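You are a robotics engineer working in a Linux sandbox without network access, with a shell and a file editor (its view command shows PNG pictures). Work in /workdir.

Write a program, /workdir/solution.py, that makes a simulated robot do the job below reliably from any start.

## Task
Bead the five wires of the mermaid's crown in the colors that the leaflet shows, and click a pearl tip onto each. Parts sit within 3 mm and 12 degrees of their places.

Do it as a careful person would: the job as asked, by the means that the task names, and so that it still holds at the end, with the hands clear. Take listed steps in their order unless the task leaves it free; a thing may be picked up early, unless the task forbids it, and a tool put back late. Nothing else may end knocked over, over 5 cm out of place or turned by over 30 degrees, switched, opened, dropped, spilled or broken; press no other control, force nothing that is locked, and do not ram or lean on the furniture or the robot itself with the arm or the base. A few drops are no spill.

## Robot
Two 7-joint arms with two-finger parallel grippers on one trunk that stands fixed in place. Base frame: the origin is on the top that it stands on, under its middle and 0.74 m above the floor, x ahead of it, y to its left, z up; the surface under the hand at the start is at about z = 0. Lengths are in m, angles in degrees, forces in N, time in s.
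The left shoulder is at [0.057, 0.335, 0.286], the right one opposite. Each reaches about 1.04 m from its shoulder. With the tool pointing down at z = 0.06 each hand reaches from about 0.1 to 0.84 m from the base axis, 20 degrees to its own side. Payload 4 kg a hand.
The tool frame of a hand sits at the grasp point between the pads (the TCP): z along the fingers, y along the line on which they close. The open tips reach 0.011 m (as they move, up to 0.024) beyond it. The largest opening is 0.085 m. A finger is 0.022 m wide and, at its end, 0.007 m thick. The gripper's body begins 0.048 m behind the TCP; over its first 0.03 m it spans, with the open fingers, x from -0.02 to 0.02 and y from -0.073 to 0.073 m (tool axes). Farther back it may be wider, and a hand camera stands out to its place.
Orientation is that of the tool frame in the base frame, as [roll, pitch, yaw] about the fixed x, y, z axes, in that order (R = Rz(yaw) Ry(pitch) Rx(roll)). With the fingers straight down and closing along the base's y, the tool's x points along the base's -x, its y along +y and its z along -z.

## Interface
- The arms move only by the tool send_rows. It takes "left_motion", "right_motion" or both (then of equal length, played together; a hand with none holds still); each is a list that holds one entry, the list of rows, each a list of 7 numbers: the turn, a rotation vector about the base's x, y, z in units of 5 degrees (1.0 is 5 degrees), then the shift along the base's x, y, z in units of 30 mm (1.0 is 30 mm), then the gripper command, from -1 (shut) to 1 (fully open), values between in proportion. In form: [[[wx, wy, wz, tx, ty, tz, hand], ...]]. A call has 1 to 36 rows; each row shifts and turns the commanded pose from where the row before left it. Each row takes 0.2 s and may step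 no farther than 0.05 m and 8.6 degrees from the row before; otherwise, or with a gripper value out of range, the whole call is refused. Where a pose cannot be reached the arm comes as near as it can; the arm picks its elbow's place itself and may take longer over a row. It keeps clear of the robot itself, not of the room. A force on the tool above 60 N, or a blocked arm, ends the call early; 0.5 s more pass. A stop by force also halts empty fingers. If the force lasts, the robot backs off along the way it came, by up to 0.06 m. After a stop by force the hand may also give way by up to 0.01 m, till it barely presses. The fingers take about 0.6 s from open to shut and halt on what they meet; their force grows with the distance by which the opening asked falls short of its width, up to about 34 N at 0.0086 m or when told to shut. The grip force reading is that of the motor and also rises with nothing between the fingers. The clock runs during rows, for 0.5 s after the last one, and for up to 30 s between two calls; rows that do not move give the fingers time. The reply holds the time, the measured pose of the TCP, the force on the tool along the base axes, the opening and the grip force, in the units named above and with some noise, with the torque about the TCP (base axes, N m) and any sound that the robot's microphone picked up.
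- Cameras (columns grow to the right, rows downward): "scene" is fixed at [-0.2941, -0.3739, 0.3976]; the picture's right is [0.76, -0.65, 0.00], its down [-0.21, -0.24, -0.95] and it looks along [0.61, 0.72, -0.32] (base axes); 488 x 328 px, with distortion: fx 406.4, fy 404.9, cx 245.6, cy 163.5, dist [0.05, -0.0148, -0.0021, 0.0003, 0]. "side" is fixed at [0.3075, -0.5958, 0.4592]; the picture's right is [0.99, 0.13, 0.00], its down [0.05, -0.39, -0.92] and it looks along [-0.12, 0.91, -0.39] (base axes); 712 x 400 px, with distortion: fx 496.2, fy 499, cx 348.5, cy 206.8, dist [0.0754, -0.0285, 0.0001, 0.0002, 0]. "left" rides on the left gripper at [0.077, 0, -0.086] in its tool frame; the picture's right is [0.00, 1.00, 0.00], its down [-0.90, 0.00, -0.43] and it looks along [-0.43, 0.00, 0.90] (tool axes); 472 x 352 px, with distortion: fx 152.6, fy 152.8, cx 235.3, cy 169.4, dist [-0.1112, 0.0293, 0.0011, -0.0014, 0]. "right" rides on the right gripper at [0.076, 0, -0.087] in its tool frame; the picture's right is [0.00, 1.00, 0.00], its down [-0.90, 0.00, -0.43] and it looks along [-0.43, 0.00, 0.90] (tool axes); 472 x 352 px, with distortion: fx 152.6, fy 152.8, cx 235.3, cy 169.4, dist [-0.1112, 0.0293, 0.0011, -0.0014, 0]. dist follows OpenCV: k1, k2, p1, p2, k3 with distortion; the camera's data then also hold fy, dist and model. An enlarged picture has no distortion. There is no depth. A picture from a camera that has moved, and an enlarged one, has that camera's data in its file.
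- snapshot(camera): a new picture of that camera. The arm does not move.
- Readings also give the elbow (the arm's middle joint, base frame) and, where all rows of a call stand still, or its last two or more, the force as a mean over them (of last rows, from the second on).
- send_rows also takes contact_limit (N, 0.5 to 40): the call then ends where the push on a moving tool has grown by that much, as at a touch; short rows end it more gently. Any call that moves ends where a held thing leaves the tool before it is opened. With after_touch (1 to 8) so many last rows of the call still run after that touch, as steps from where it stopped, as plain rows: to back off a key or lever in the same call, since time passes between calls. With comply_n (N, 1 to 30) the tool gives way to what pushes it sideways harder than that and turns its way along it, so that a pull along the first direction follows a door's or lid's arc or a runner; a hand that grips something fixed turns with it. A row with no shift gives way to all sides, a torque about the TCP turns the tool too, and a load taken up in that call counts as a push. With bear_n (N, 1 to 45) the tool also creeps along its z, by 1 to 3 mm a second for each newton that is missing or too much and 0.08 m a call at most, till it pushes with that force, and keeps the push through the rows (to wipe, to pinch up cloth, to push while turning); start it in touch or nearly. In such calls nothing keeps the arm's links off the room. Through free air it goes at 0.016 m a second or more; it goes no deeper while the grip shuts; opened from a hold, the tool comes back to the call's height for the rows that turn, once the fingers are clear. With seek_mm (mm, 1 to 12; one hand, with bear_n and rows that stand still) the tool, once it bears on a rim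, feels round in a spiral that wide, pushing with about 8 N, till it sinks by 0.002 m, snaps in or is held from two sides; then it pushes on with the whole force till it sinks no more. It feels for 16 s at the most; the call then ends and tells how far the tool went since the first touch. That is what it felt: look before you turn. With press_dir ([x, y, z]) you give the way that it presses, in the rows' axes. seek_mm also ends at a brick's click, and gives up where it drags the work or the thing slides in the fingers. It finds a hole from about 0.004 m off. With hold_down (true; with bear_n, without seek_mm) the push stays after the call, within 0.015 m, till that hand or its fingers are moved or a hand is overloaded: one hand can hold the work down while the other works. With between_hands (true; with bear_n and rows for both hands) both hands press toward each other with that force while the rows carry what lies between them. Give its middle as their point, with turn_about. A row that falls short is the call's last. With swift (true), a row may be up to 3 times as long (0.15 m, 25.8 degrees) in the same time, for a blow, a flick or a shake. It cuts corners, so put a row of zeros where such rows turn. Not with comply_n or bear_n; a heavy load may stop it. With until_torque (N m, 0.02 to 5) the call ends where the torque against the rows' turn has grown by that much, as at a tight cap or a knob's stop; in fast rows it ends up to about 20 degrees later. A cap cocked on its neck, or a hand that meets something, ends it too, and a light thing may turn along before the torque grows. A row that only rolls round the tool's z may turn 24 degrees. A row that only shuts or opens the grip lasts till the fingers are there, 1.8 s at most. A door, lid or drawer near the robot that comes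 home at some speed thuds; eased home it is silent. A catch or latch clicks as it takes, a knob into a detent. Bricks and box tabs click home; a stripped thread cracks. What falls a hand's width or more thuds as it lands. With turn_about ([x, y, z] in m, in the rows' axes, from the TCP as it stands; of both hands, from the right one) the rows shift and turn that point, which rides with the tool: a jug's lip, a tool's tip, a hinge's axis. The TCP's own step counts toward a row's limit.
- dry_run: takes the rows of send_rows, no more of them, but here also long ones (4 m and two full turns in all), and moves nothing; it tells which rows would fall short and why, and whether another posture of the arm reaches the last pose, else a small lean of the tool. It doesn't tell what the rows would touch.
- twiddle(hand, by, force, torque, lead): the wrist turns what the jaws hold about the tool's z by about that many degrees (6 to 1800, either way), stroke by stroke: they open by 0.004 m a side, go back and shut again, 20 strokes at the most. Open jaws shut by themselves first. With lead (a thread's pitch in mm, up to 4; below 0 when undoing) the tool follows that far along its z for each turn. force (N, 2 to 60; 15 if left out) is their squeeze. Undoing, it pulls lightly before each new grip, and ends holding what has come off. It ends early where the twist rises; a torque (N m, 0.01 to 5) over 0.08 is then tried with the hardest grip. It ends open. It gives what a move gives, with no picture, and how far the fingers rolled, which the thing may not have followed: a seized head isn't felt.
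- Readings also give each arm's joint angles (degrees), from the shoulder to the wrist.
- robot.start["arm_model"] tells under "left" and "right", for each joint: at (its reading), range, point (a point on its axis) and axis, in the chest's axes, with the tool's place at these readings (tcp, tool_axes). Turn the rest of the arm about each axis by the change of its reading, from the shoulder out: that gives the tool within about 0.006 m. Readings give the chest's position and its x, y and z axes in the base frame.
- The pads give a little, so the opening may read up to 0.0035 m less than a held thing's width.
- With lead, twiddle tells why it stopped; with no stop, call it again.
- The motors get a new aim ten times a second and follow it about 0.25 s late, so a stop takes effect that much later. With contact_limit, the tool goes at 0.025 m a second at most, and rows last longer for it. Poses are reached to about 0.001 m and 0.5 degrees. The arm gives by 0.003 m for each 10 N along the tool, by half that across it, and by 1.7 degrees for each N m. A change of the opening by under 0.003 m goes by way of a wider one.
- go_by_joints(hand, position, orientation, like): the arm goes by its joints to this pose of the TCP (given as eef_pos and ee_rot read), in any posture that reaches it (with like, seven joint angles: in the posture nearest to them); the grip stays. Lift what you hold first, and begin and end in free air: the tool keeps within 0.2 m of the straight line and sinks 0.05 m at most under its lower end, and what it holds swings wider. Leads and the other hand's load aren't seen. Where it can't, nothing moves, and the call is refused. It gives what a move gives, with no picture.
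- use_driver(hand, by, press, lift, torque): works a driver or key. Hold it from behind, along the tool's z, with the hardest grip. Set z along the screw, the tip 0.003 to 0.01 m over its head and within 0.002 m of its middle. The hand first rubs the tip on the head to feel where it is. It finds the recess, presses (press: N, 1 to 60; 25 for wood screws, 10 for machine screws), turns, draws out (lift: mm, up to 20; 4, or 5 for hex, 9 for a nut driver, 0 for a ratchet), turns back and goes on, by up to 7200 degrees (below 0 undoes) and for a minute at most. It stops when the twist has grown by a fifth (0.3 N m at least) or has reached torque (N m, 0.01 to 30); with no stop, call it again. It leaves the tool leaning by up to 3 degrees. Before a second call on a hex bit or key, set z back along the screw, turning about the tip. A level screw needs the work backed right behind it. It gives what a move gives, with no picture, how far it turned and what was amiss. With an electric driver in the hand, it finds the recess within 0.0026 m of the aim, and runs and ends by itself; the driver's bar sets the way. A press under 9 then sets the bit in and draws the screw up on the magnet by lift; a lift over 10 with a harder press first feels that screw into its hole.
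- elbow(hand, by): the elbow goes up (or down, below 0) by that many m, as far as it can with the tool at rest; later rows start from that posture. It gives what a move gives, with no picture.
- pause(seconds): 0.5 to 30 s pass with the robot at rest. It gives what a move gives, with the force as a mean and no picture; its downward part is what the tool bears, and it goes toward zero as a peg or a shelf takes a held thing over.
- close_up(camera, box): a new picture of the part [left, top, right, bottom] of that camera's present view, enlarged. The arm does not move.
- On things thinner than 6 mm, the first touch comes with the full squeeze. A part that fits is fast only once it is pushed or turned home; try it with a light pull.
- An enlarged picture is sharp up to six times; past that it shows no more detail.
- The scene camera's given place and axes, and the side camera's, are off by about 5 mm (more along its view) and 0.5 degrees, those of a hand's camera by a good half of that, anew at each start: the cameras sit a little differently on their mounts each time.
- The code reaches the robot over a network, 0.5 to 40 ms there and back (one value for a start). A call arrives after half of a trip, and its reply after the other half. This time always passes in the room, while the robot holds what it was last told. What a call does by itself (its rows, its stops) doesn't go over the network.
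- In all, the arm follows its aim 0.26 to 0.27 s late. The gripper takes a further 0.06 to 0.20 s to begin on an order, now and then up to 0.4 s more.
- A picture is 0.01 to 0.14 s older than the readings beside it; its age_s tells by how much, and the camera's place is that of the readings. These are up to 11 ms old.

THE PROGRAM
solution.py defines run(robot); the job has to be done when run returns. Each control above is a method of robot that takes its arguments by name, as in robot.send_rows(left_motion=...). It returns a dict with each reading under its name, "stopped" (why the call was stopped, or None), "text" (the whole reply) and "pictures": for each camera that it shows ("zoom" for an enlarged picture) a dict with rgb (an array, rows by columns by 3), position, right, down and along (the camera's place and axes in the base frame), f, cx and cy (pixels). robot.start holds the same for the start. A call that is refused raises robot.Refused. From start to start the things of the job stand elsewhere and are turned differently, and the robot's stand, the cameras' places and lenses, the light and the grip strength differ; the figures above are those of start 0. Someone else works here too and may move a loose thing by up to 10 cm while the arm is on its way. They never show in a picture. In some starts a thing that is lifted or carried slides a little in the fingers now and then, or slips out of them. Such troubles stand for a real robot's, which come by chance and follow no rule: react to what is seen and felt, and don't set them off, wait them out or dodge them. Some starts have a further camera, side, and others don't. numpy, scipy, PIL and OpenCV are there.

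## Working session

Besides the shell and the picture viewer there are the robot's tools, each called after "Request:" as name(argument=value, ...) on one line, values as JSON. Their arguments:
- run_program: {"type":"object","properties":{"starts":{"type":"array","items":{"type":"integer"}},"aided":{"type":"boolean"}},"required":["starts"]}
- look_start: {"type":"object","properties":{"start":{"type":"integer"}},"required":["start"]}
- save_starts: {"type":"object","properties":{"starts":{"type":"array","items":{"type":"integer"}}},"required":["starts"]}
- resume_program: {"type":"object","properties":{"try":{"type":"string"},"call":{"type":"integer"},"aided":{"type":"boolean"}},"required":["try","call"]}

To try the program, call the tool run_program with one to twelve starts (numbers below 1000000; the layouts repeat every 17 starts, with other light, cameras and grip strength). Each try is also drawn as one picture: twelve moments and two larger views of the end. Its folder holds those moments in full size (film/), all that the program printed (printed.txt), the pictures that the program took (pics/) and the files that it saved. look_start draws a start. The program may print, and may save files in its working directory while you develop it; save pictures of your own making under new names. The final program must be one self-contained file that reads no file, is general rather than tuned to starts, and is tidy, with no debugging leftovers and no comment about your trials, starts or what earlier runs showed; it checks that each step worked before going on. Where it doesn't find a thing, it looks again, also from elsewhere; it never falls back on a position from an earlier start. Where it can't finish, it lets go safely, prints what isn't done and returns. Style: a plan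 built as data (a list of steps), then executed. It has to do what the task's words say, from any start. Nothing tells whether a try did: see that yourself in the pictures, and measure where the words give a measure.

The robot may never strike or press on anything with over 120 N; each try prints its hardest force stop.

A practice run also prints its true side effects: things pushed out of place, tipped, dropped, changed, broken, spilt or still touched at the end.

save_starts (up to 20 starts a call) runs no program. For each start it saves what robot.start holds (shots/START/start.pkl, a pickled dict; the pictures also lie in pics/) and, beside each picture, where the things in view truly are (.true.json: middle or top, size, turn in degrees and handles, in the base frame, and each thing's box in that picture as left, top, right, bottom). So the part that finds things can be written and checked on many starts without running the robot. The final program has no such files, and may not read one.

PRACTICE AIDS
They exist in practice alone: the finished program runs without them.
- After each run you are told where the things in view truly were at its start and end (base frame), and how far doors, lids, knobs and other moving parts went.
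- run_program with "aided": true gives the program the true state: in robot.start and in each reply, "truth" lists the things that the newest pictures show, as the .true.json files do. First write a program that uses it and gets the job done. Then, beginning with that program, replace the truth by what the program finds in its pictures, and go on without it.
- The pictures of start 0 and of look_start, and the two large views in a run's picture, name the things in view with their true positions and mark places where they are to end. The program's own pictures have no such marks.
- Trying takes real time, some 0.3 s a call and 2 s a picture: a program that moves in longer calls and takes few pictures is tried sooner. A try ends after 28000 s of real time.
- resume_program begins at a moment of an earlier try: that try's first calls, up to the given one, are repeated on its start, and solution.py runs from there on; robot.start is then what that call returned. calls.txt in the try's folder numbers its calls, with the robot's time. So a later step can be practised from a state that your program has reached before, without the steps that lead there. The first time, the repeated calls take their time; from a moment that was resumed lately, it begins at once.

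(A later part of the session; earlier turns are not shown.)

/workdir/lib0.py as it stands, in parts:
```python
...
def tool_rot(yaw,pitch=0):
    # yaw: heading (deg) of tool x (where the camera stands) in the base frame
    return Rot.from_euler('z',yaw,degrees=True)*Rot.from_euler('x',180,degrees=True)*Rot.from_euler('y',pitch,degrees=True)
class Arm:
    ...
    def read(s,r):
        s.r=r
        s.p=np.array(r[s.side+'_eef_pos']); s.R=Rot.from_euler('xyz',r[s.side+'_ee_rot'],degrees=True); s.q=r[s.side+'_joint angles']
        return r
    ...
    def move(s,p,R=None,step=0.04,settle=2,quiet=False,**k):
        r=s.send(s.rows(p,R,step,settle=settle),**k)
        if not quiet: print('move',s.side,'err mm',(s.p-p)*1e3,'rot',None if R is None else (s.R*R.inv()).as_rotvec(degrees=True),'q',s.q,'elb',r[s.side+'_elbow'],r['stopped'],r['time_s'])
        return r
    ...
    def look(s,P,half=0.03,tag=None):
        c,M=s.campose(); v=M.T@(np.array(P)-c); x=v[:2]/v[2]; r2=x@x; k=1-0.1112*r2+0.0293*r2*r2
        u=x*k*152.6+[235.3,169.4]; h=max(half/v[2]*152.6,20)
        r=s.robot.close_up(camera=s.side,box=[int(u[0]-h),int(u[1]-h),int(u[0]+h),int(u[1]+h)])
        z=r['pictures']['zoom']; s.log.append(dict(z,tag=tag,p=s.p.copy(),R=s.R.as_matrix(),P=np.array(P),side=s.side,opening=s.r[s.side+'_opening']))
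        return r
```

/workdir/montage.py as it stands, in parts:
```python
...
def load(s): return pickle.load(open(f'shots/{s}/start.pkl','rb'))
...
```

```bash
cd /workdir; python3 - <<'E'
import pickle,numpy as np
from scipy.spatial.transform import Rotation as Rot
np.set_printoptions(precision=2,suppress=True)
for run in ('003','006','005'):
  L=pickle.load(open(f'/workdir/runs/{run}_start0/log.pkl','rb'))
  M0=np.array([[0,1,0],[-0.9017,0,-0.4323],[-0.4323,0,0.9017]]).T
  for v in L[:14]:
    M=v['R'].T@np.c_[v['right'],v['down'],v['along']]
    print(run,v['R'].T@(v['position']-v['p'])*1e3,Rot.from_matrix(M@M0.T).as_rotvec(degrees=True),v['age_s'])
E
```

```text
003 [ 77.25  -0.21 -85.81] [-0.1   0.15  0.08] 0.019
003 [ 77.22   0.28 -85.86] [-0.07  0.04  0.08] 0.046
003 [ 76.9    0.73 -85.97] [-0.02 -0.02  0.07] 0.024
003 [ 77.15   0.22 -86.  ] [-0.05  0.06  0.01] 0.041
003 [ 76.9   0.1 -86.1] [-0.09  0.13  0.06] 0.035
003 [ 76.86  -0.04 -85.8 ] [-0.05  0.27  0.06] 0.039
003 [ 76.6   -0.42 -86.  ] [0.01 0.25 0.04] 0.033
003 [ 76.59  -0.17 -85.77] [ 0.04  0.16 -0.  ] 0.027
003 [ 76.6    0.08 -86.1 ] [0.11 0.13 0.01] 0.045
006 [ 76.6    0.92 -86.  ] [0.06 0.27 0.03] 0.021
006 [ 76.07   0.94 -85.76] [-0.11  0.17  0.05] 0.032
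006 [ 75.26  -0.4  -85.9 ] [-0.13  0.07  0.02] 0.042
006 [ 75.98   0.35 -85.7 ] [-0.11  0.07  0.08] 0.039
006 [ 75.98   0.16 -85.63] [-0.13  0.14  0.09] 0.016
006 [ 76.34   0.83 -85.77] [ 0.01  0.18 -0.  ] 0.017
006 [ 77.43   0.08 -85.57] [0.13 0.21 0.01] 0.018
006 [ 77.7   -0.3  -86.19] [ 0.13  0.13 -0.03] 0.038
006 [ 77.35  -0.18 -85.7 ] [0.14 0.16 0.05] 0.042
006 [ 76.34   0.83 -85.93] [-0.05  0.25  0.07] 0.013
006 [ 75.53   0.9  -86.11] [-0.12  0.24  0.01] 0.034
006 [ 75.49   0.56 -86.  ] [-0.11  0.19  0.05] 0.045
006 [ 77.15  -0.11 -85.64] [0.13 0.15 0.  ] 0.033
006 [ 77.24   0.6  -85.8 ] [0.08 0.22 0.04] 0.044
005 [ 76.55  -0.25 -86.13] [0.05 0.23 0.06] 0.03
005 [ 76.91  -0.09 -85.9 ] [-0.    0.23  0.02] 0.044
005 [ 76.82  -0.42 -85.84] [-0.01  0.2   0.03] 0.037
005 [ 76.82  -0.09 -85.82] [-0.03  0.19  0.02] 0.031
005 [ 77.    -0.73 -85.77] [-0.02  0.21 -0.01] 0.042
005 [ 76.7  -0.3 -85.9] [0.01 0.23 0.07] 0.02
005 [ 77.5    0.04 -86.  ] [-0.06  0.18  0.02] 0.031
005 [ 76.56  -0.38 -86.07] [-0.    0.26  0.08] 0.025
005 [ 76.65  -0.17 -85.9 ] [0.08 0.26 0.07] 0.042
005 [ 76.55  -0.   -85.57] [-0.01  0.2   0.09] 0.046
005 [ 76.75  -0.35 -86.17] [0.06 0.24 0.05] 0.038
005 [ 77.45  -0.27 -85.73] [-0.13  0.11  0.01] 0.015
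005 [ 76.7   -0.21 -85.97] [-0.05  0.18  0.07] 0.023
005 [ 76.65  -0.17 -86.03] [0.   0.27 0.03] 0.044
```

```bash
cd /workdir
cat lib0.py > solution.py; cat >> solution.py <<'E'
def run(robot):
    L=Arm(robot,'left'); A=Arm(robot,'right')
    arms={'left':L,'right':A}
    def goj(a,p,yaw,pitch=0):
        b=0.33 if a.side=='left' else -0.33
        az=np.degrees(np.arctan2(p[1]-b,p[0]-0.06)); sg=-1 if a.side=='left' else 1
        r=a.read(robot.go_by_joints(hand=a.side,position=list(map(float,p)),orientation=tool_rot(yaw,pitch).as_euler('xyz',degrees=True).tolist(),like=[sg*az,10,0,90,0,80,sg*(yaw-az)]))
        print(a.side,a.p,a.q,r['stopped'],r['time_s'])
    def shot(a,P,half,tag):
        a.read(robot.pause(seconds=0.6)); a.look(P,half,tag)
    def wide(a):
        z=robot.snapshot(camera=a.side)['pictures'][a.side]; a.log.append(dict(z,tag='wide',p=a.p.copy(),R=a.R.as_matrix(),side=a.side))
    typeA=L.p[1]>0.2
    cy=0.2 if typeA else -0.07
    goj(A,[0.28,-0.33,0.5],0); goj(L,[0.28,0.28,0.5],0)
    for a,y in ((L,cy+0.22),(A,cy-0.2)):
        for x in (0.46,0.22):
            if a is L and x<0.3: y=cy+0.15
            a.move([x-0.0765,y,0.36],tool_rot(0)); shot(a,[x-0.03,y,0],0.15,'tile'); wide(a)
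        a.move([0.28,0.28 if a is L else -0.33,0.5],tool_rot(0))
    a=L
    for y in (-0.06,0.06):
        a.move([0.40,cy+y,0.36],tool_rot(0,25)); shot(a,[0.57,cy-0.02,0.11],0.14,'leaflet')
    wide(a)
    a.move([0.28,0.28,0.5],tool_rot(0))
    if abs(robot.start['left_eef_pos'][1]-0.6202)<0.002:
        for yaw,w in ((0,0.028),(90,0.028),(90,0.085)):
            A.grip=w/0.0425-1
            A.move([0.3,-0.03,0.1],tool_rot(yaw+7.6),settle=5)
            z=robot.close_up(camera='side',box=[250,10,520,260])['pictures']['zoom']; A.log.append(dict(z,tag='hand',p=A.p.copy(),R=A.R.as_matrix(),side='side'))
    pickle.dump(L.log+A.log,open('log.pkl','wb'))
E
```

```text
(no output)
```

Request:
run_program(starts=[0,7,9,13])

```text
start 0: the program ran to its end; ended at 53 s after 34 calls; force stops 0; side effects: none; picture: runs/007_start0/film.png
truly, at the start (base frame, m): purple bead middle [0.123, 0.171, 0.007], turned -155.0 degrees; teal bead middle [0.179, 0.345, 0.008], turned -61.0 degrees; yellow bead middle [0.385, 0.347, 0.01], turned -146.0 degrees; purple bead middle [0.223, -0.004, 0.012], turned -174.0 degrees; yellow bead middle [0.234, 0.24, 0.005], turned -87.0 degrees; teal bead middle [0.515, 0.497, 0.008], turned 123.0 degrees; yellow bead middle [0.3, 0.31, 0.005], turned 43.0 degrees; pink bead middle [0.192, -0.071, 0.006], turned 51.0 degrees; teal bead middle [0.398, -0.053, 0.013], turned 89.0 degrees; yellow bead middle [0.185, 0.129, 0.005], turned -8.0 degrees; purple bead middle [0.476, 0.448, 0.012], turned 124.0 degrees; purple bead middle [0.448, 0.43, 0.012], turned 74.0 degrees; pearl tip middle [0.482, 0.403, 0.009], turned -170.0 degrees; pearl tip middle [0.21, 0.173, 0.009], turned -125.0 degrees; pearl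 tip middle [0.355, 0.011, 0.014], turned 128.0 degrees; pearl tip middle [0.203, 0.071, 0.007], turned -74.0 degrees
truly, at the end (base frame, m): purple bead middle [0.123, 0.171, 0.007], turned -155.0 degrees; teal bead middle [0.179, 0.345, 0.008], turned -61.0 degrees; yellow bead middle [0.385, 0.347, 0.01], turned -146.0 degrees; purple bead middle [0.223, -0.004, 0.012], turned -174.0 degrees; yellow bead middle [0.234, 0.24, 0.005], turned -87.0 degrees; teal bead middle [0.515, 0.497, 0.008], turned 123.0 degrees; yellow bead middle [0.3, 0.31, 0.005], turned 43.0 degrees; pink bead middle [0.192, -0.071, 0.006], turned 51.0 degrees; teal bead middle [0.398, -0.053, 0.013], turned 89.0 degrees; yellow bead middle [0.185, 0.129, 0.005], turned -8.0 degrees; purple bead middle [0.476, 0.448, 0.012], turned 124.0 degrees; purple bead middle [0.448, 0.43, 0.012], turned 74.0 degrees; pearl tip middle [0.482, 0.403, 0.009], turned -170.0 degrees; pearl tip middle [0.21, 0.173, 0.009], turned -125.0 degrees; pearl tip middle [0.355, 0.011, 0.014], turned 128.0 degrees; pearl tip middle [0.203, 0.071, 0.007], turned -74.0 degrees
right [ 0.2802 -0.3303  0.5002] [2.6, -10.3, 2.1, 79.9, 0.4, 110.3, -0.4] None 7.5
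left [0.2799 0.2801 0.5002] [11.4, -9.5, -0.8, 79.2, -0.2, 110.2, -12.1] None 14.5
move left err mm [-1.3  0.5  0.9] rot [0. 0. 0.] q [-0.1, 2.7, 16.8, 94.0, -0.8, 83.4, 17.0] elb [0.0816, 0.3359, 0.7072] None 16.7
move left err mm [ 0.2 -1.1 -0.9] rot [-0.0002  0.2     0.1   ] q [2.5, -33.0, 5.0, 117.5, 2.7, 95.6, 1.8] elb [-0.1692, 0.3435, 0.6406] None 20.2
move left err mm [1.2 0.6 1.2] rot [ 0.1    -0.4     0.0003] q [3.4, -9.5, -6.7, 78.9, -1.0, 110.2, -10.3] elb [-0.0111, 0.339, 0.7008] None 23.6
move right err mm [ 0.1  1.3 -1.1] rot [ 0.  -0.1  0. ] q [29.5, 22.8, -25.9, 70.7, 9.8, 88.6, -53.8] elb [0.2049, -0.2556, 0.6748] None 26.6
move right err mm [ 0.3 -0.8  0.4] rot [ 0.   0.3 -0. ] q [44.2, 5.6, -34.4, 91.9, 2.9, 83.6, -78.8] elb [0.0888, -0.3077, 0.7033] None 30.2
move right err mm [-3.3 -0.1  0.6] rot [ 0.2001 -0.0998  0.1002] q [20.0, -11.6, 14.2, 80.4, 2.8, 110.6, -4.9] elb [-0.0153, -0.3652, 0.6958] None 34.4
move left err mm [-0.9 -0.3 -0.8] rot [-0.1812  0.1002 -0.1844] q [10.8, -3.2, -28.8, 104.9, 16.2, 59.2, -45.7] elb [0.0349, 0.3408, 0.7088] None 36.6
move left err mm [0.5 0.2 0.8] rot [0.0904 0.4001 0.1419] q [4.4, -11.8, -10.6, 111.7, 5.2, 56.3, -17.3] elb [-0.0267, 0.3443, 0.6973] None 39.5
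move left err mm [ 0.6 -0.1  0.2] rot [-0.1    -0.4    -0.0003] q [4.6, -9.6, -5.7, 79.2, -1.0, 109.9, -10.5] elb [-0.0091, 0.3409, 0.7022] None 42.8
move right err mm [ 3.   1.4 -0.6] rot [-0.0131  0.0991 -0.2   ] q [45.1, 28.2, -7.9, 114.5, 6.0, 37.7, -49.4] elb [0.2026, -0.1935, 0.655] None 46.9
move right err mm [-1.5 -1.4  1.6] rot [ 0.1657 -0.4822  0.0996] q [28.0, 31.2, -32.4, 115.1, 25.8, 40.4, 21.0] elb [0.2549, -0.2354, 0.649] None 50.9
move right err mm [0.  0.1 0.3] rot [0.0725 0.2115 0.1002] q [27.5, 31.8, -32.8, 114.3, 25.4, 41.1, 21.8] elb [0.2602, -0.235, 0.6461] None 52.8

start 7: the program ran to its end; ended at 44 s after 28 calls; force stops 0; side effects: none; picture: runs/007_start7/film.png
truly, at the start (base frame, m): purple bead middle [0.253, -0.358, 0.007], turned 146.0 degrees; teal bead middle [0.215, 0.053, 0.008], turned 149.0 degrees; yellow bead middle [0.188, 0.005, 0.005], turned 48.0 degrees; purple bead middle [0.148, -0.015, 0.007], turned 84.0 degrees; yellow bead middle [0.524, 0.214, 0.005], turned 128.0 degrees; teal bead middle [0.305, 0.035, 0.008], turned 162.0 degrees; yellow bead middle [0.178, -0.048, 0.005], turned -20.0 degrees; pink bead middle [0.137, -0.348, 0.006], turned 155.0 degrees; teal bead middle [0.13, -0.06, 0.008], turned -4.0 degrees; yellow bead middle [0.319, -0.299, 0.01], turned -164.0 degrees; purple bead middle [0.129, 0.16, 0.007], turned 179.0 degrees; purple bead middle [0.122, -0.14, 0.007], turned 95.0 degrees; pearl tip middle [0.102, 0.044, 0.009], turned 126.0 degrees; pearl tip middle [0.242, 0.017, 0.009], turned -30.0 degrees; pearl tip middle [0.362, 0.034, 0.007], turned 173.0 degrees; pearl tip middle [0.443, -0.326, 0.009], turned 143.0 degrees
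truly, at the end (base frame, m): purple bead middle [0.253, -0.358, 0.007], turned 146.0 degrees; teal bead middle [0.215, 0.053, 0.008], turned 149.0 degrees; yellow bead middle [0.188, 0.005, 0.005], turned 48.0 degrees; purple bead middle [0.148, -0.015, 0.007], turned 84.0 degrees; yellow bead middle [0.524, 0.214, 0.005], turned 128.0 degrees; teal bead middle [0.305, 0.035, 0.008], turned 162.0 degrees; yellow bead middle [0.178, -0.048, 0.005], turned -20.0 degrees; pink bead middle [0.137, -0.348, 0.006], turned 155.0 degrees; teal bead middle [0.13, -0.06, 0.008], turned -4.0 degrees; yellow bead middle [0.319, -0.299, 0.01], turned -164.0 degrees; purple bead middle [0.129, 0.16, 0.007], turned 179.0 degrees; purple bead middle [0.122, -0.14, 0.007], turned 95.0 degrees; pearl tip middle [0.102, 0.044, 0.009], turned 126.0 degrees; pearl tip middle [0.242, 0.017, 0.009], turned -30.0 degrees; pearl tip middle [0.362, 0.034, 0.007], turned 173.0 degrees; pearl tip middle [0.443, -0.326, 0.009], turned 143.0 degrees
right [ 0.2796 -0.3301  0.5002] [1.1, -10.2, 1.3, 79.8, 0.0, 110.5, 0.2] None 8.2
left [0.2796 0.2799 0.5001] [13.0, -9.7, 0.5, 79.4, -0.1, 110.1, -12.5] None 16.6
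move left err mm [-1.5  1.  -1.8] rot [ 0.1     0.2    -0.0002] q [20.7, 8.2, -9.7, 88.3, 1.4, 83.9, -30.4] elb [0.1146, 0.3134, 0.7033] None 18.7
move left err mm [ 0.8 -1.   2.2] rot [ 0.1001 -0.0999  0.1001] q [36.8, -6.7, -29.5, 101.6, -3.2, 84.4, -65.9] elb [0.0214, 0.3685, 0.7014] None 22.2
move left err mm [1.8 1.7 1.4] rot [ 0.1001 -0.0999  0.1001] q [23.1, -9.6, 8.1, 79.1, 1.6, 110.4, -14.7] elb [-0.0034, 0.3601, 0.6986] None 25.7
move right err mm [0.4 1.6 0. ] rot [-0.1  0.   0. ] q [5.3, 2.6, -5.6, 94.1, 0.3, 83.3, -10.9] elb [0.0799, -0.333, 0.708] None 27.6
move right err mm [-0.1 -1.7 -0.6] rot [-0.1  0.   0. ] q [5.8, -31.4, -10.0, 116.4, -5.1, 94.5, -14.8] elb [-0.1585, -0.3592, 0.6438] None 31.1
move right err mm [-0.2 -0.4  0.1] rot [-0.1  0.   0. ] q [5.2, -10.4, 4.0, 79.9, 0.8, 110.4, -1.0] elb [-0.0148, -0.341, 0.6983] None 34.4
move left err mm [-0.7  0.7 -3.5] rot [ 0.0906 -0.0003 -0.3577] q [57.5, 27.8, -13.9, 67.0, 30.4, 78.0, -73.3] elb [0.1717, 0.169, 0.6584] None 37.8
move left err mm [-0.9 -0.8  0.9] rot [-0.182   0.2997  0.116 ] q [47.6, 13.0, -13.5, 87.3, 26.1, 69.1, -67.7] elb [0.1276, 0.2663, 0.6942] None 40.5
move left err mm [ 0.3 -1.4  0.7] rot [ 0.0009 -0.5     0.2   ] q [24.6, -10.1, 8.4, 79.5, 1.7, 110.0, -15.9] elb [-0.0056, 0.3677, 0.6997] None 44.4

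start 9: the program ran to its end; ended at 44 s after 28 calls; force stops 0; side effects: none; picture: runs/007_start9/film.png
truly, at the start (base frame, m): purple bead middle [0.373, -0.05, 0.012], turned 178.0 degrees; teal bead middle [0.163, 0.23, 0.008], turned -161.0 degrees; yellow bead middle [0.222, 0.275, 0.005], turned 28.0 degrees; purple bead middle [0.138, -0.073, 0.007], turned -29.0 degrees; yellow bead middle [0.221, 0.49, 0.005], turned 95.0 degrees; teal bead middle [0.152, 0.173, 0.008], turned 42.0 degrees; yellow bead middle [0.272, -0.048, 0.008], turned -61.0 degrees; pink bead middle [0.419, -0.029, 0.007], turned -102.0 degrees; teal bead middle [0.262, 0.126, 0.008], turned -176.0 degrees; yellow bead middle [0.204, 0.016, 0.008], turned 11.0 degrees; purple bead middle [0.55, 0.494, 0.007], turned 90.0 degrees; purple bead middle [0.378, 0.303, 0.007], turned -63.0 degrees; pearl tip middle [0.269, 0.554, 0.009], turned 172.0 degrees; pearl tip middle [0.146, 0.496, 0.009], turned 147.0 degrees; pearl tip middle [0.113, 0.402, 0.009], turned 145.0 degrees; pearl tip middle [0.112, 0.113, 0.009], turned -128.0 degrees
truly, at the end (base frame, m): purple bead middle [0.373, -0.05, 0.012], turned 178.0 degrees; teal bead middle [0.163, 0.23, 0.008], turned -161.0 degrees; yellow bead middle [0.222, 0.275, 0.005], turned 28.0 degrees; purple bead middle [0.138, -0.073, 0.007], turned -29.0 degrees; yellow bead middle [0.221, 0.49, 0.005], turned 95.0 degrees; teal bead middle [0.152, 0.173, 0.008], turned 42.0 degrees; yellow bead middle [0.272, -0.048, 0.008], turned -61.0 degrees; pink bead middle [0.419, -0.029, 0.007], turned -102.0 degrees; teal bead middle [0.262, 0.126, 0.008], turned -176.0 degrees; yellow bead middle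 [0.204, 0.016, 0.008], turned 11.0 degrees; purple bead middle [0.55, 0.494, 0.007], turned 90.0 degrees; purple bead middle [0.378, 0.303, 0.007], turned -63.0 degrees; pearl tip middle [0.269, 0.554, 0.009], turned 172.0 degrees; pearl tip middle [0.146, 0.496, 0.009], turned 147.0 degrees; pearl tip middle [0.113, 0.402, 0.009], turned 145.0 degrees; pearl tip middle [0.112, 0.113, 0.009], turned -128.0 degrees
right [ 0.2795 -0.3306  0.4996] [-0.5, -10.3, 0.3, 79.9, -0.2, 110.4, 0.5] None 7.7
left [0.28   0.2804 0.4998] [15.6, -9.6, 2.5, 79.3, 0.3, 110.3, -13.3] None 15.7
move left err mm [ 0.7 -1.1 -0.6] rot [ 0.2996 -0.1013 -0.4997] q [3.9, 2.8, 20.6, 94.1, -0.8, 83.1, 17.2] elb [0.084, 0.3346, 0.7071] None 17.8
move left err mm [-0.4  2.2 -0.8] rot [-0.1999 -0.1002  0.0998] q [2.4, -33.3, 5.8, 117.6, 3.0, 95.5, 2.7] elb [-0.1668, 0.3454, 0.6374] None 21.4
move left err mm [ 0.1 -0.3 -1.6] rot [-0.1999 -0.1002  0.0998] q [2.9, -9.5, -6.8, 79.5, -1.4, 109.9, -10.2] elb [-0.0124, 0.3408, 0.7002] None 24.7
move right err mm [ 0.3  1.5 -1.1] rot [-0.3002  0.0995  0.2003] q [30.0, 23.0, -25.2, 70.2, 9.7, 89.1, -53.5] elb [0.2048, -0.255, 0.6758] None 27.7
move right err mm [ 0.4 -0.7  0.1] rot [-0.3    -0.0005  0.2   ] q [45.3, 5.7, -33.6, 91.7, 3.2, 83.8, -78.9] elb [0.0905, -0.3027, 0.7049] None 31.3
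move right err mm [2.  0.3 2.7] rot [ 0.1 -0.  -0. ] q [20.7, -10.8, 14.9, 79.5, 2.8, 110.9, -5.0] elb [-0.01, -0.3591, 0.6993] None 35.4
move left err mm [-2.2 -3.3  2. ] rot [ 0.2725  0.1995 -0.0737] q [10.6, -2.8, -30.1, 103.9, 16.9, 60.6, -46.8] elb [0.0378, 0.3392, 0.7063] None 37.6
move left err mm [ 1.5  3.8 -1.1] rot [0.0906 0.0001 0.1423] q [3.8, -12.0, -10.3, 112.4, 4.9, 55.3, -16.3] elb [-0.0289, 0.3395, 0.6982] None 40.5
move left err mm [-0.4 -1.7 -0.1] rot [-0.1999  0.1002 -0.0998] q [4.2, -9.3, -6.2, 79.0, -1.3, 110.3, -10.7] elb [-0.0075, 0.3405, 0.7003] None 43.7

start 13: the program ran to its end; ended at 44 s after 28 calls; force stops 0; side effects: none; picture: runs/007_start13/film.png
truly, at the start (base frame, m): purple bead middle [0.167, -0.375, 0.007], turned 73.0 degrees; teal bead middle [0.315, 0.256, 0.008], turned 44.0 degrees; yellow bead middle [0.174, -0.296, 0.005], turned 150.0 degrees; purple bead middle [0.358, -0.296, 0.007], turned -89.0 degrees; yellow bead middle [0.514, 0.211, 0.005], turned -132.0 degrees; teal bead middle [0.204, 0.031, 0.008], turned -2.0 degrees; yellow bead middle [0.176, 0.061, 0.005], turned -81.0 degrees; pink bead middle [0.239, 0.057, 0.006], turned 100.0 degrees; teal bead middle [0.304, -0.273, 0.013], turned 169.0 degrees; yellow bead middle [0.316, -0.35, 0.005], turned -42.0 degrees; purple bead middle [0.176, -0.001, 0.007], turned -176.0 degrees; purple bead middle [0.194, 0.271, 0.007], turned -26.0 degrees; pearl tip middle [0.546, 0.197, 0.009], turned 127.0 degrees; pearl tip middle [0.141, -0.016, 0.009], turned -145.0 degrees; pearl tip middle [0.332, 0.082, 0.014], turned 95.0 degrees; pearl tip middle [0.462, -0.358, 0.009], turned 134.0 degrees
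truly, at the end (base frame, m): purple bead middle [0.167, -0.375, 0.007], turned 73.0 degrees; teal bead middle [0.315, 0.256, 0.008], turned 44.0 degrees; yellow bead middle [0.174, -0.296, 0.005], turned 150.0 degrees; purple bead middle [0.358, -0.296, 0.007], turned -89.0 degrees; yellow bead middle [0.514, 0.211, 0.005], turned -132.0 degrees; teal bead middle [0.204, 0.031, 0.008], turned -2.0 degrees; yellow bead middle [0.176, 0.061, 0.005], turned -81.0 degrees; pink bead middle [0.239, 0.057, 0.006], turned 100.0 degrees; teal bead middle [0.304, -0.273, 0.013], turned 169.0 degrees; yellow bead middle [0.316, -0.35, 0.005], turned -42.0 degrees; purple bead middle [0.176, -0.001, 0.007], turned -176.0 degrees; purple bead middle [0.194, 0.271, 0.007], turned -26.0 degrees; pearl tip middle [0.546, 0.197, 0.009], turned 127.0 degrees; pearl tip middle [0.141, -0.016, 0.009], turned -145.0 degrees; pearl tip middle [0.332, 0.082, 0.014], turned 95.0 degrees; pearl tip middle [0.462, -0.358, 0.009], turned 134.0 degrees
right [ 0.2797 -0.3303  0.5004] [1.4, -10.3, 1.3, 79.8, 0.3, 110.5, -0.1] None 8.0
left [0.2796 0.28   0.5003] [14.1, -9.6, 1.2, 79.4, 0.2, 110.2, -13.1] None 16.2
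move left err mm [ 1.2 -0.2 -0.1] rot [ 0.1    -0.0003 -0.4   ] q [21.5, 8.4, -8.8, 87.7, 1.4, 84.0, -29.9] elb [0.1203, 0.3144, 0.7021] None 18.3
move left err mm [-1.3 -0.3  1.4] rot [0.0998 0.2001 0.0998] q [37.6, -6.9, -28.8, 101.8, -3.4, 84.3, -65.9] elb [0.023, 0.3672, 0.7038] None 21.8
move left err mm [ 0.1 -0.8 -1.8] rot [-0.0002  0.2     0.1   ] q [23.8, -9.8, 8.1, 79.8, 1.5, 110.1, -15.4] elb [-0.0026, 0.3633, 0.7013] None 25.3
move right err mm [-0.1  0.1 -1.2] rot [-0.0999  0.1001 -0.0999] q [5.4, 2.5, -5.3, 94.5, 0.3, 83.1, -10.7] elb [0.0775, -0.333, 0.7046] None 27.2
move right err mm [-0.6 -0.1 -1.3] rot [ 0.1    -0.0001 -0.1   ] q [5.8, -31.4, -10.2, 116.5, -5.4, 94.4, -15.0] elb [-0.1576, -0.3568, 0.6458] None 30.6
move right err mm [ 0.5 -0.2 -0.2] rot [ 0.1001  0.0999 -0.1001] q [5.3, -10.3, 4.1, 79.9, 0.7, 110.4, -1.1] elb [-0.014, -0.344, 0.6987] None 33.9
move left err mm [1.7 1.2 1.4] rot [-0.1805 -0.3003  0.115 ] q [57.6, 27.6, -13.7, 66.4, 30.5, 78.4, -73.4] elb [0.1676, 0.1683, 0.6598] None 37.2
move left err mm [-1.8 -1.1 -0.3] rot [-0.0906 -0.0001  0.0577] q [48.1, 13.0, -13.3, 87.6, 26.5, 68.9, -68.1] elb [0.1277, 0.2673, 0.6977] None 39.9
move left err mm [-0.3  0.5 -1.1] rot [0.  0.1 0. ] q [24.7, -9.9, 9.0, 79.8, 1.6, 110.1, -15.3] elb [-0.0041, 0.3617, 0.7003] None 43.8
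```

```bash
cd /workdir
python3 - <<'E'
import pickle,numpy as np,cv2
L=pickle.load(open('runs/007_start0/log.pkl','rb'))
ims=[]
for v in L:
    if v['tag']!='hand': continue
    im=cv2.resize(v['rgb'][:,::1,::-1],None,fx=2,fy=2,interpolation=cv2.INTER_CUBIC)
    im=np.clip((im/255.)**0.6*255,0,255).astype(np.uint8)
    def pr(t):
        X=v['p']+v['R']@np.array(t)-v['position']; return (int(2*(X@v['right']/(X@v['along'])*v['f']+v['cx'])),int(2*(X@v['down']/(X@v['along'])*v['f']+v['cy'])))
    k=0 if abs(v['R'][0,0])>0.7 else 1
    for z in np.arange(0.02,-0.25,-0.02):
        for a in np.arange(-0.12,0.121,0.02):
            t=[0,0,z]; t[k]=a
            cv2.circle(im,pr(t),2,(0,0,255) if abs(a)<1e-6 or abs(z)<1e-6 else (0,255,255),-1)
    c=pr([0,0,-0.1])[0]; ims.append(im[:,max(0,c-310):max(0,c-310)+620])
cv2.imwrite('v/a.png',np.hstack(ims))
E
```

```text
(no output)
```

View /workdir/v/a.png

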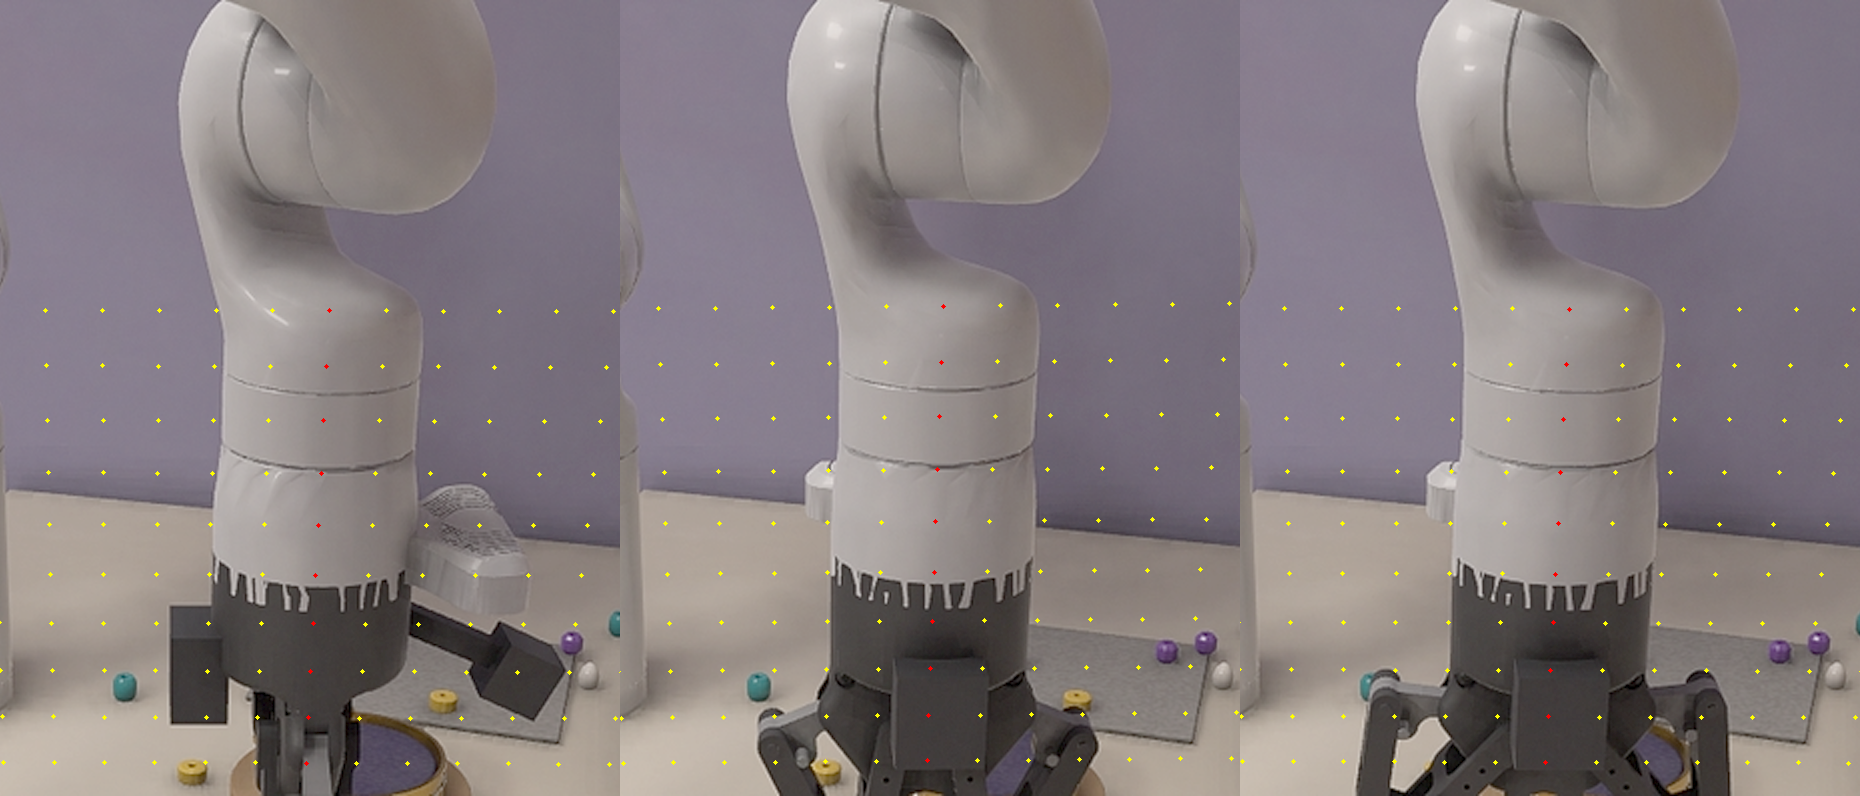

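```bash
cd /workdir
python3 - <<'E'
import pickle,numpy as np,cv2
rows=[]
for s in (0,7,9):
    L=pickle.load(open(f'runs/007_start{s}/log.pkl','rb'))
    ims=[cv2.resize(v['rgb'][:,:,::-1],(472,351)) for v in L if v['tag']=='tile']+[[v['rgb'][:,:,::-1] for v in L if v['tag']=='leaflet'][0]]
    if s==0: ims=ims[:4]
    if s==7: ims=ims[:2]+ims[3:]
    if s==9: ims=ims[:2]+[ims[4]]+[[cv2.resize(v['rgb'][:,:,::-1],(472,351)) for v in L if v['tag']=='wide'][0]]
    rows.append(np.hstack(ims))
    print([round(v['f']) for v in L])
cv2.imwrite('v/a.png',np.vstack(rows))
E
```

```text
[449, 153, 445, 153, 412, 407, 153, 449, 153, 445, 153, 801, 801, 801]
[444, 153, 454, 153, 406, 407, 153, 449, 153, 449, 153]
[445, 153, 449, 153, 416, 404, 153, 449, 153, 449, 153]
```

View /workdir/v/a.png

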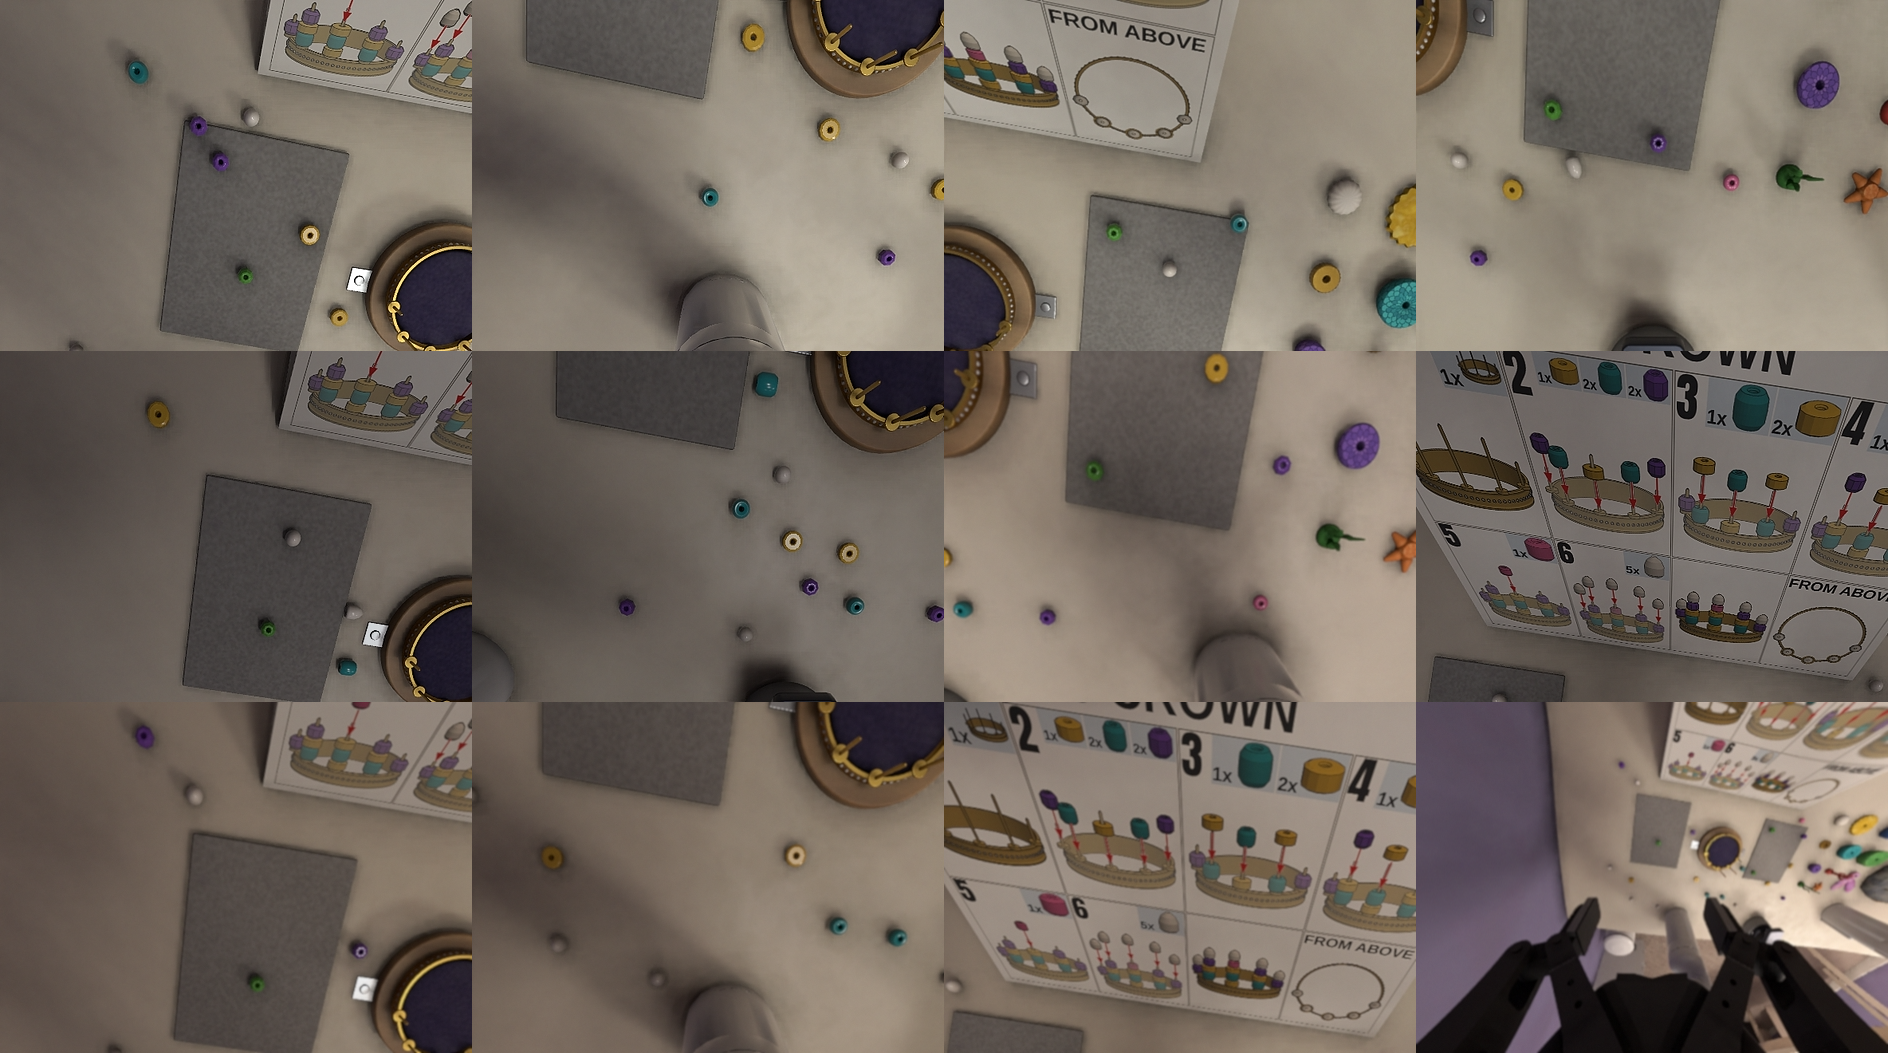

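```bash
cd /workdir
cat > eng0.py <<'E'
import numpy as np, cv2, pickle
from scipy.spatial.transform import Rotation as Rot
np.set_printoptions(precision=3,suppress=True,linewidth=170)
MM=1e-3
NOM=np.array([[0,1,0],[-0.9017,0,-0.4323],[-0.4323,0,0.9017]]).T
def turn(v): return cv2.Rodrigues(np.asarray(v,float))[0]
class View:
    def __init__(s,pic,own=False):
        s.rgb=pic['rgb']; s.f=pic['f']; s.c=np.array([pic['cx'],pic['cy']])
        s.place=np.array(pic['position']); s.frame=Rot.from_matrix(np.c_[pic['right'],pic['down'],pic['along']]).as_matrix()
        if own: s.place=pic['p']+pic['R']@[0.0765,0,-0.086]; s.frame=pic['R']@Rot.from_matrix(NOM).as_matrix()
        s.mount(np.zeros(6))
        im=s.rgb.astype(np.float32)
        s.img=cv2.GaussianBlur(im,(0,0),0.9)/(cv2.GaussianBlur(im.mean(2),(0,0),25)+25)[...,None]
    def mount(s,m):
        s.origin=s.place+s.frame@m[:3]; s.axes=s.frame@turn(m[3:])
    def project(s,X):
        v=(X-s.origin)@s.axes; return v[...,:2]/v[...,2:]*s.f+s.c
    def sample(s,img,uv):
        return cv2.remap(img,uv[...,0].astype(np.float32),uv[...,1].astype(np.float32),cv2.INTER_LINEAR,borderMode=cv2.BORDER_REPLICATE)
    def inside(s,uv,m=3):
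        return (uv>m).all(-1)&(uv<np.array(s.rgb.shape[1::-1])-1-m).all(-1)
    def edges(s,uv,n,reach):
        t=np.arange(-reach-1,reach+1.01,0.5)
        p=s.sample(s.img,uv[:,None]+n[:,None]*t[:,None]); g=np.linalg.norm(p[:,2:]-p[:,:-2],axis=2); t=t[1:-1]
        peak=(g[:,1:-1]>=g[:,2:])&(g[:,1:-1]>g[:,:-2])
        k=1+np.argmax(peak*np.sqrt(g[:,1:-1])*np.exp(-(t[1:-1]/reach)**2),1); i=np.arange(len(k))
        a,b,c=g[i,k-1],g[i,k],g[i,k+1]
        off=t[k]+0.25*np.clip((a-c)/np.minimum(a-2*b+c,-1e-9),-1,1)
        return off,peak.any(1)*s.inside(uv)*b**2/(b**2+0.03**2)
def normals(view,X,T):
    d=view.project(X+T*1e-4)-view.project(X); return d[:,::-1]*[1,-1]/np.linalg.norm(d,axis=1,keepdims=True)
def refine(views,outline,guess,spread,reaches,p=None):
    p=guess.copy() if p is None else p.copy(); free=np.flatnonzero(spread>0)
    for reach in reaches:
        marks=[]
        for v in views:
            fn,n=outline(v,p); uv=fn(p); off,w=v.edges(uv,n,reach); marks.append((fn,n,uv+n*off[:,None],w))
        res=lambda q:np.concatenate([((fn(q)-t)*n).sum(1) for fn,n,t,w in marks]); w=np.concatenate([m[3] for m in marks])
        r=res(p); J=np.array([(res(p+np.eye(len(p))[k]*1e-5)-r)/1e-5 for k in free]).T; d=np.zeros(len(free))
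        for _ in range(6):
            W=w/(1+((r+J@d)/(0.3+0.2*reach))**2)**2
            H=J.T@(J*W[:,None])+np.diag(spread[free]**-2.)
            d=-np.linalg.solve(H,J.T@(W*r)+(p-guess)[free]/spread[free]**2)
        p[free]+=d
    r=res(p); sd=np.zeros(len(p)); sd[free]=np.sqrt(np.diag(np.linalg.inv(H)))
    return p,sd,r,w,marks
E
cat > fitcrown.py <<'E'
from eng0 import *
import sys
# p: 0,1 centre 2 yaw 3:9 mount 9:14 tips 14:24 offsets 24 R 25 step 26 zc 27 rc 28 rw 29 rin 30 zrim 31 rout
def outline(view,p):
    view.mount(p[3:9])
    def wires(p):
        a=p[2]+p[25]*np.arange(-2,3); return p[:2]+p[24]*np.c_[np.cos(a),np.sin(a)]+p[14:24].reshape(5,2)
    W=wires(p); fs=[];T=[];kind=[]
    for k in range(5):
        d=W[k]-view.origin[:2]; a0=np.arctan2(d[1],d[0]); u=np.array([np.cos(a0),np.sin(a0),0]); side=np.array([-u[1],u[0],0])
        z=np.arange(p[26]+6*MM,p[9+k]-2.5*MM,1*MM)
        slant=np.hypot(*d)/(view.origin[2]-p[9+k])
        if slant>0.15:
          for sg in (-1,1):
            fs.append(lambda p,W,k=k,z=z,o=side*sg:np.c_[np.tile(W[k],(len(z),1)),z]+o*p[28]); T.append(np.tile([0,0,1.],(len(z),1))); kind+=[0]*len(z)
          ray=np.r_[W[k],p[9+k]]-view.origin; ray/=np.linalg.norm(ray); up=np.cross(ray,side); up*=np.sign(up[2]); b=np.radians([-40,-20,0,20,40])[:,None]
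          fs.append(lambda p,W,k=k,o=np.cos(b)*up+np.sin(b)*side:np.r_[W[k],p[9+k]-p[28]]+o*p[28]); T.append(np.cos(b)*side-np.sin(b)*up); kind+=[1]*5
        b=a0+np.radians(np.r_[-100:-25:10,30:101:10]); o=np.c_[np.cos(b),np.sin(b),0*b]
        fs.append(lambda p,W,k=k,o=o:np.r_[W[k],p[26]]+o*p[27]); T.append(np.cross([0,0,1],o)); kind+=[2]*len(b)
    b=p[2]+np.radians(np.arange(0,360,2.)); o=np.c_[np.cos(b),np.sin(b),0*b]
    X=np.r_[p[:2],p[30]]+o*p[29]; free=np.linalg.norm(X[:,None,:2]-W,axis=2).min(1)>9*MM; face=((view.origin-X)*o).sum(1)
    for m,j in ((free&(face>0.005),29),(free&(face<-0.005),31)):
        fs.append(lambda p,W,o=o[m],j=j:np.r_[p[:2],p[30]]+o*p[j]); T.append(np.cross([0,0,1],o[m])); kind+=[3+(j==31)]*m.sum()
    def world(p): W=wires(p); return np.vstack([f(p,W) for f in fs])
    def fn(p): view.mount(p[3:9]); return view.project(world(p))
    view.kind=np.array(kind)
    return fn,normals(view,world(p),np.vstack(T))
for run,own in (('006',0),('006',1),('003',0),('003',1)):
    L=pickle.load(open(f'runs/{run}_start0/log.pkl','rb')); V=[View(v,own) for i,v in enumerate(L) if not(run=='006' and i==4)]
    g=np.r_[0.327,0.2152,np.radians(170.8),np.zeros(6),0.056,0.084,0.092,0.084,0.056,np.zeros(10),0.052,np.radians(38),0.034,0.0065,0.0015,0.0505,0.033,0.0535]
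    sp=np.r_[0.01,0.01,0.05,[0.003]*3,[0.006]*3,[0.003]*5,[0.0003]*10,0.002,0.02,0.002,0.001,0.001,0.002,0.002,0.002]
    sp0=sp.copy(); sp0[9:]=0
    p=refine(V,outline,g,sp0,[12,12,9,6,4])[0]
    p,sd,r,w,marks=refine(V,outline,g,sp,[4,3,3,2,2],p)
    kind=np.concatenate([v.kind for v in V]); ok=w>0.5
    print(run,own,'c',p[:2]*1e3,np.degrees(p[2]),'mount',p[3:6]*1e3,np.degrees(p[6:9]),'sd',sd[3:6]*1e3,np.degrees(sd[6:9]))
    print('  tips',p[9:14]*1e3,'off',np.abs(p[14:24]).max()*1e3,'geo',p[24]*1e3,np.degrees(p[25]),p[26:]*1e3,'med',[round(np.median(abs(r[ok&(kind==k)])),2) for k in range(5)])
    if (run,own)==('006',0):
        ims=[]
        for v,(fn,n,t,w) in zip(V,marks):
            im=cv2.resize(v.rgb[...,::-1],None,fx=2,fy=2)
            for u in fn(p): cv2.circle(im,tuple(np.round(u*2+0.5).astype(int)),1,(0,0,255),-1)
            ims.append(im)
        cv2.imwrite('v/a.png',np.hstack([ims[6],ims[10]]))
E
time python3 fitcrown.py
```

```text
006 0 c [327.008 214.453] 171.0727170106625 mount [-1.298  0.775  2.36 ] [-0.301  0.277 -0.192] sd [0.039 0.085 0.08 ] [0.018 0.01  0.028]
  tips [58.84  85.867 94.375 86.272 59.065] off 0.05818383330697546 geo 51.066088183485405 37.96095832683775 [38.721  5.622  1.327 49.619 36.71  52.245] med [np.float64(0.23), np.float64(0.58), np.float64(0.41), np.float64(0.24), np.float64(0.19)]
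006 1 c [326.163 215.44 ] 170.9118848162205 mount [-1.322  2.16   0.634] [-0.031  0.25  -0.021] sd [0.037 0.08  0.078] [0.017 0.01  0.026]
  tips [61.775 88.039 96.71  88.101 61.186] off 0.09539520022634948 geo 51.051581726564464 37.99749100297202 [40.464  5.666  1.339 49.651 38.196 52.391] med [np.float64(0.28), np.float64(0.54), np.float64(0.42), np.float64(0.25), np.float64(0.2)]
003 0 c [326.855 215.864] 171.69476547866716 mount [-0.113  2.193 -2.067] [-0.239  0.291  0.321] sd [0.444 0.526 2.106] [0.095 0.143 0.293]
  tips [57.594 81.512 92.743 84.366 56.143] off 0.4029338268324162 geo 50.849494947461835 37.86698651413895 [33.974  5.877  1.376 50.497 32.157 52.402] med [np.float64(0.51), np.float64(0.57), np.float64(0.73), np.float64(0.81), np.float64(0.39)]
003 1 c [326.566 215.53 ] 170.6095862121217 mount [-0.178  2.537 -3.623] [-0.093  0.319  0.367] sd [0.444 0.542 2.093] [0.1   0.145 0.295]
  tips [55.412 81.688 90.881 84.571 55.285] off 0.6124098398634797 geo 51.21472112177209 38.74485119554364 [35.262  5.92   1.19  50.993 32.55  52.723] med [np.float64(0.51), np.float64(0.95), np.float64(0.89), np.float64(0.94), np.float64(0.45)]
real	0m15.044s
user	0m16.697s
sys	0m0.460s
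```

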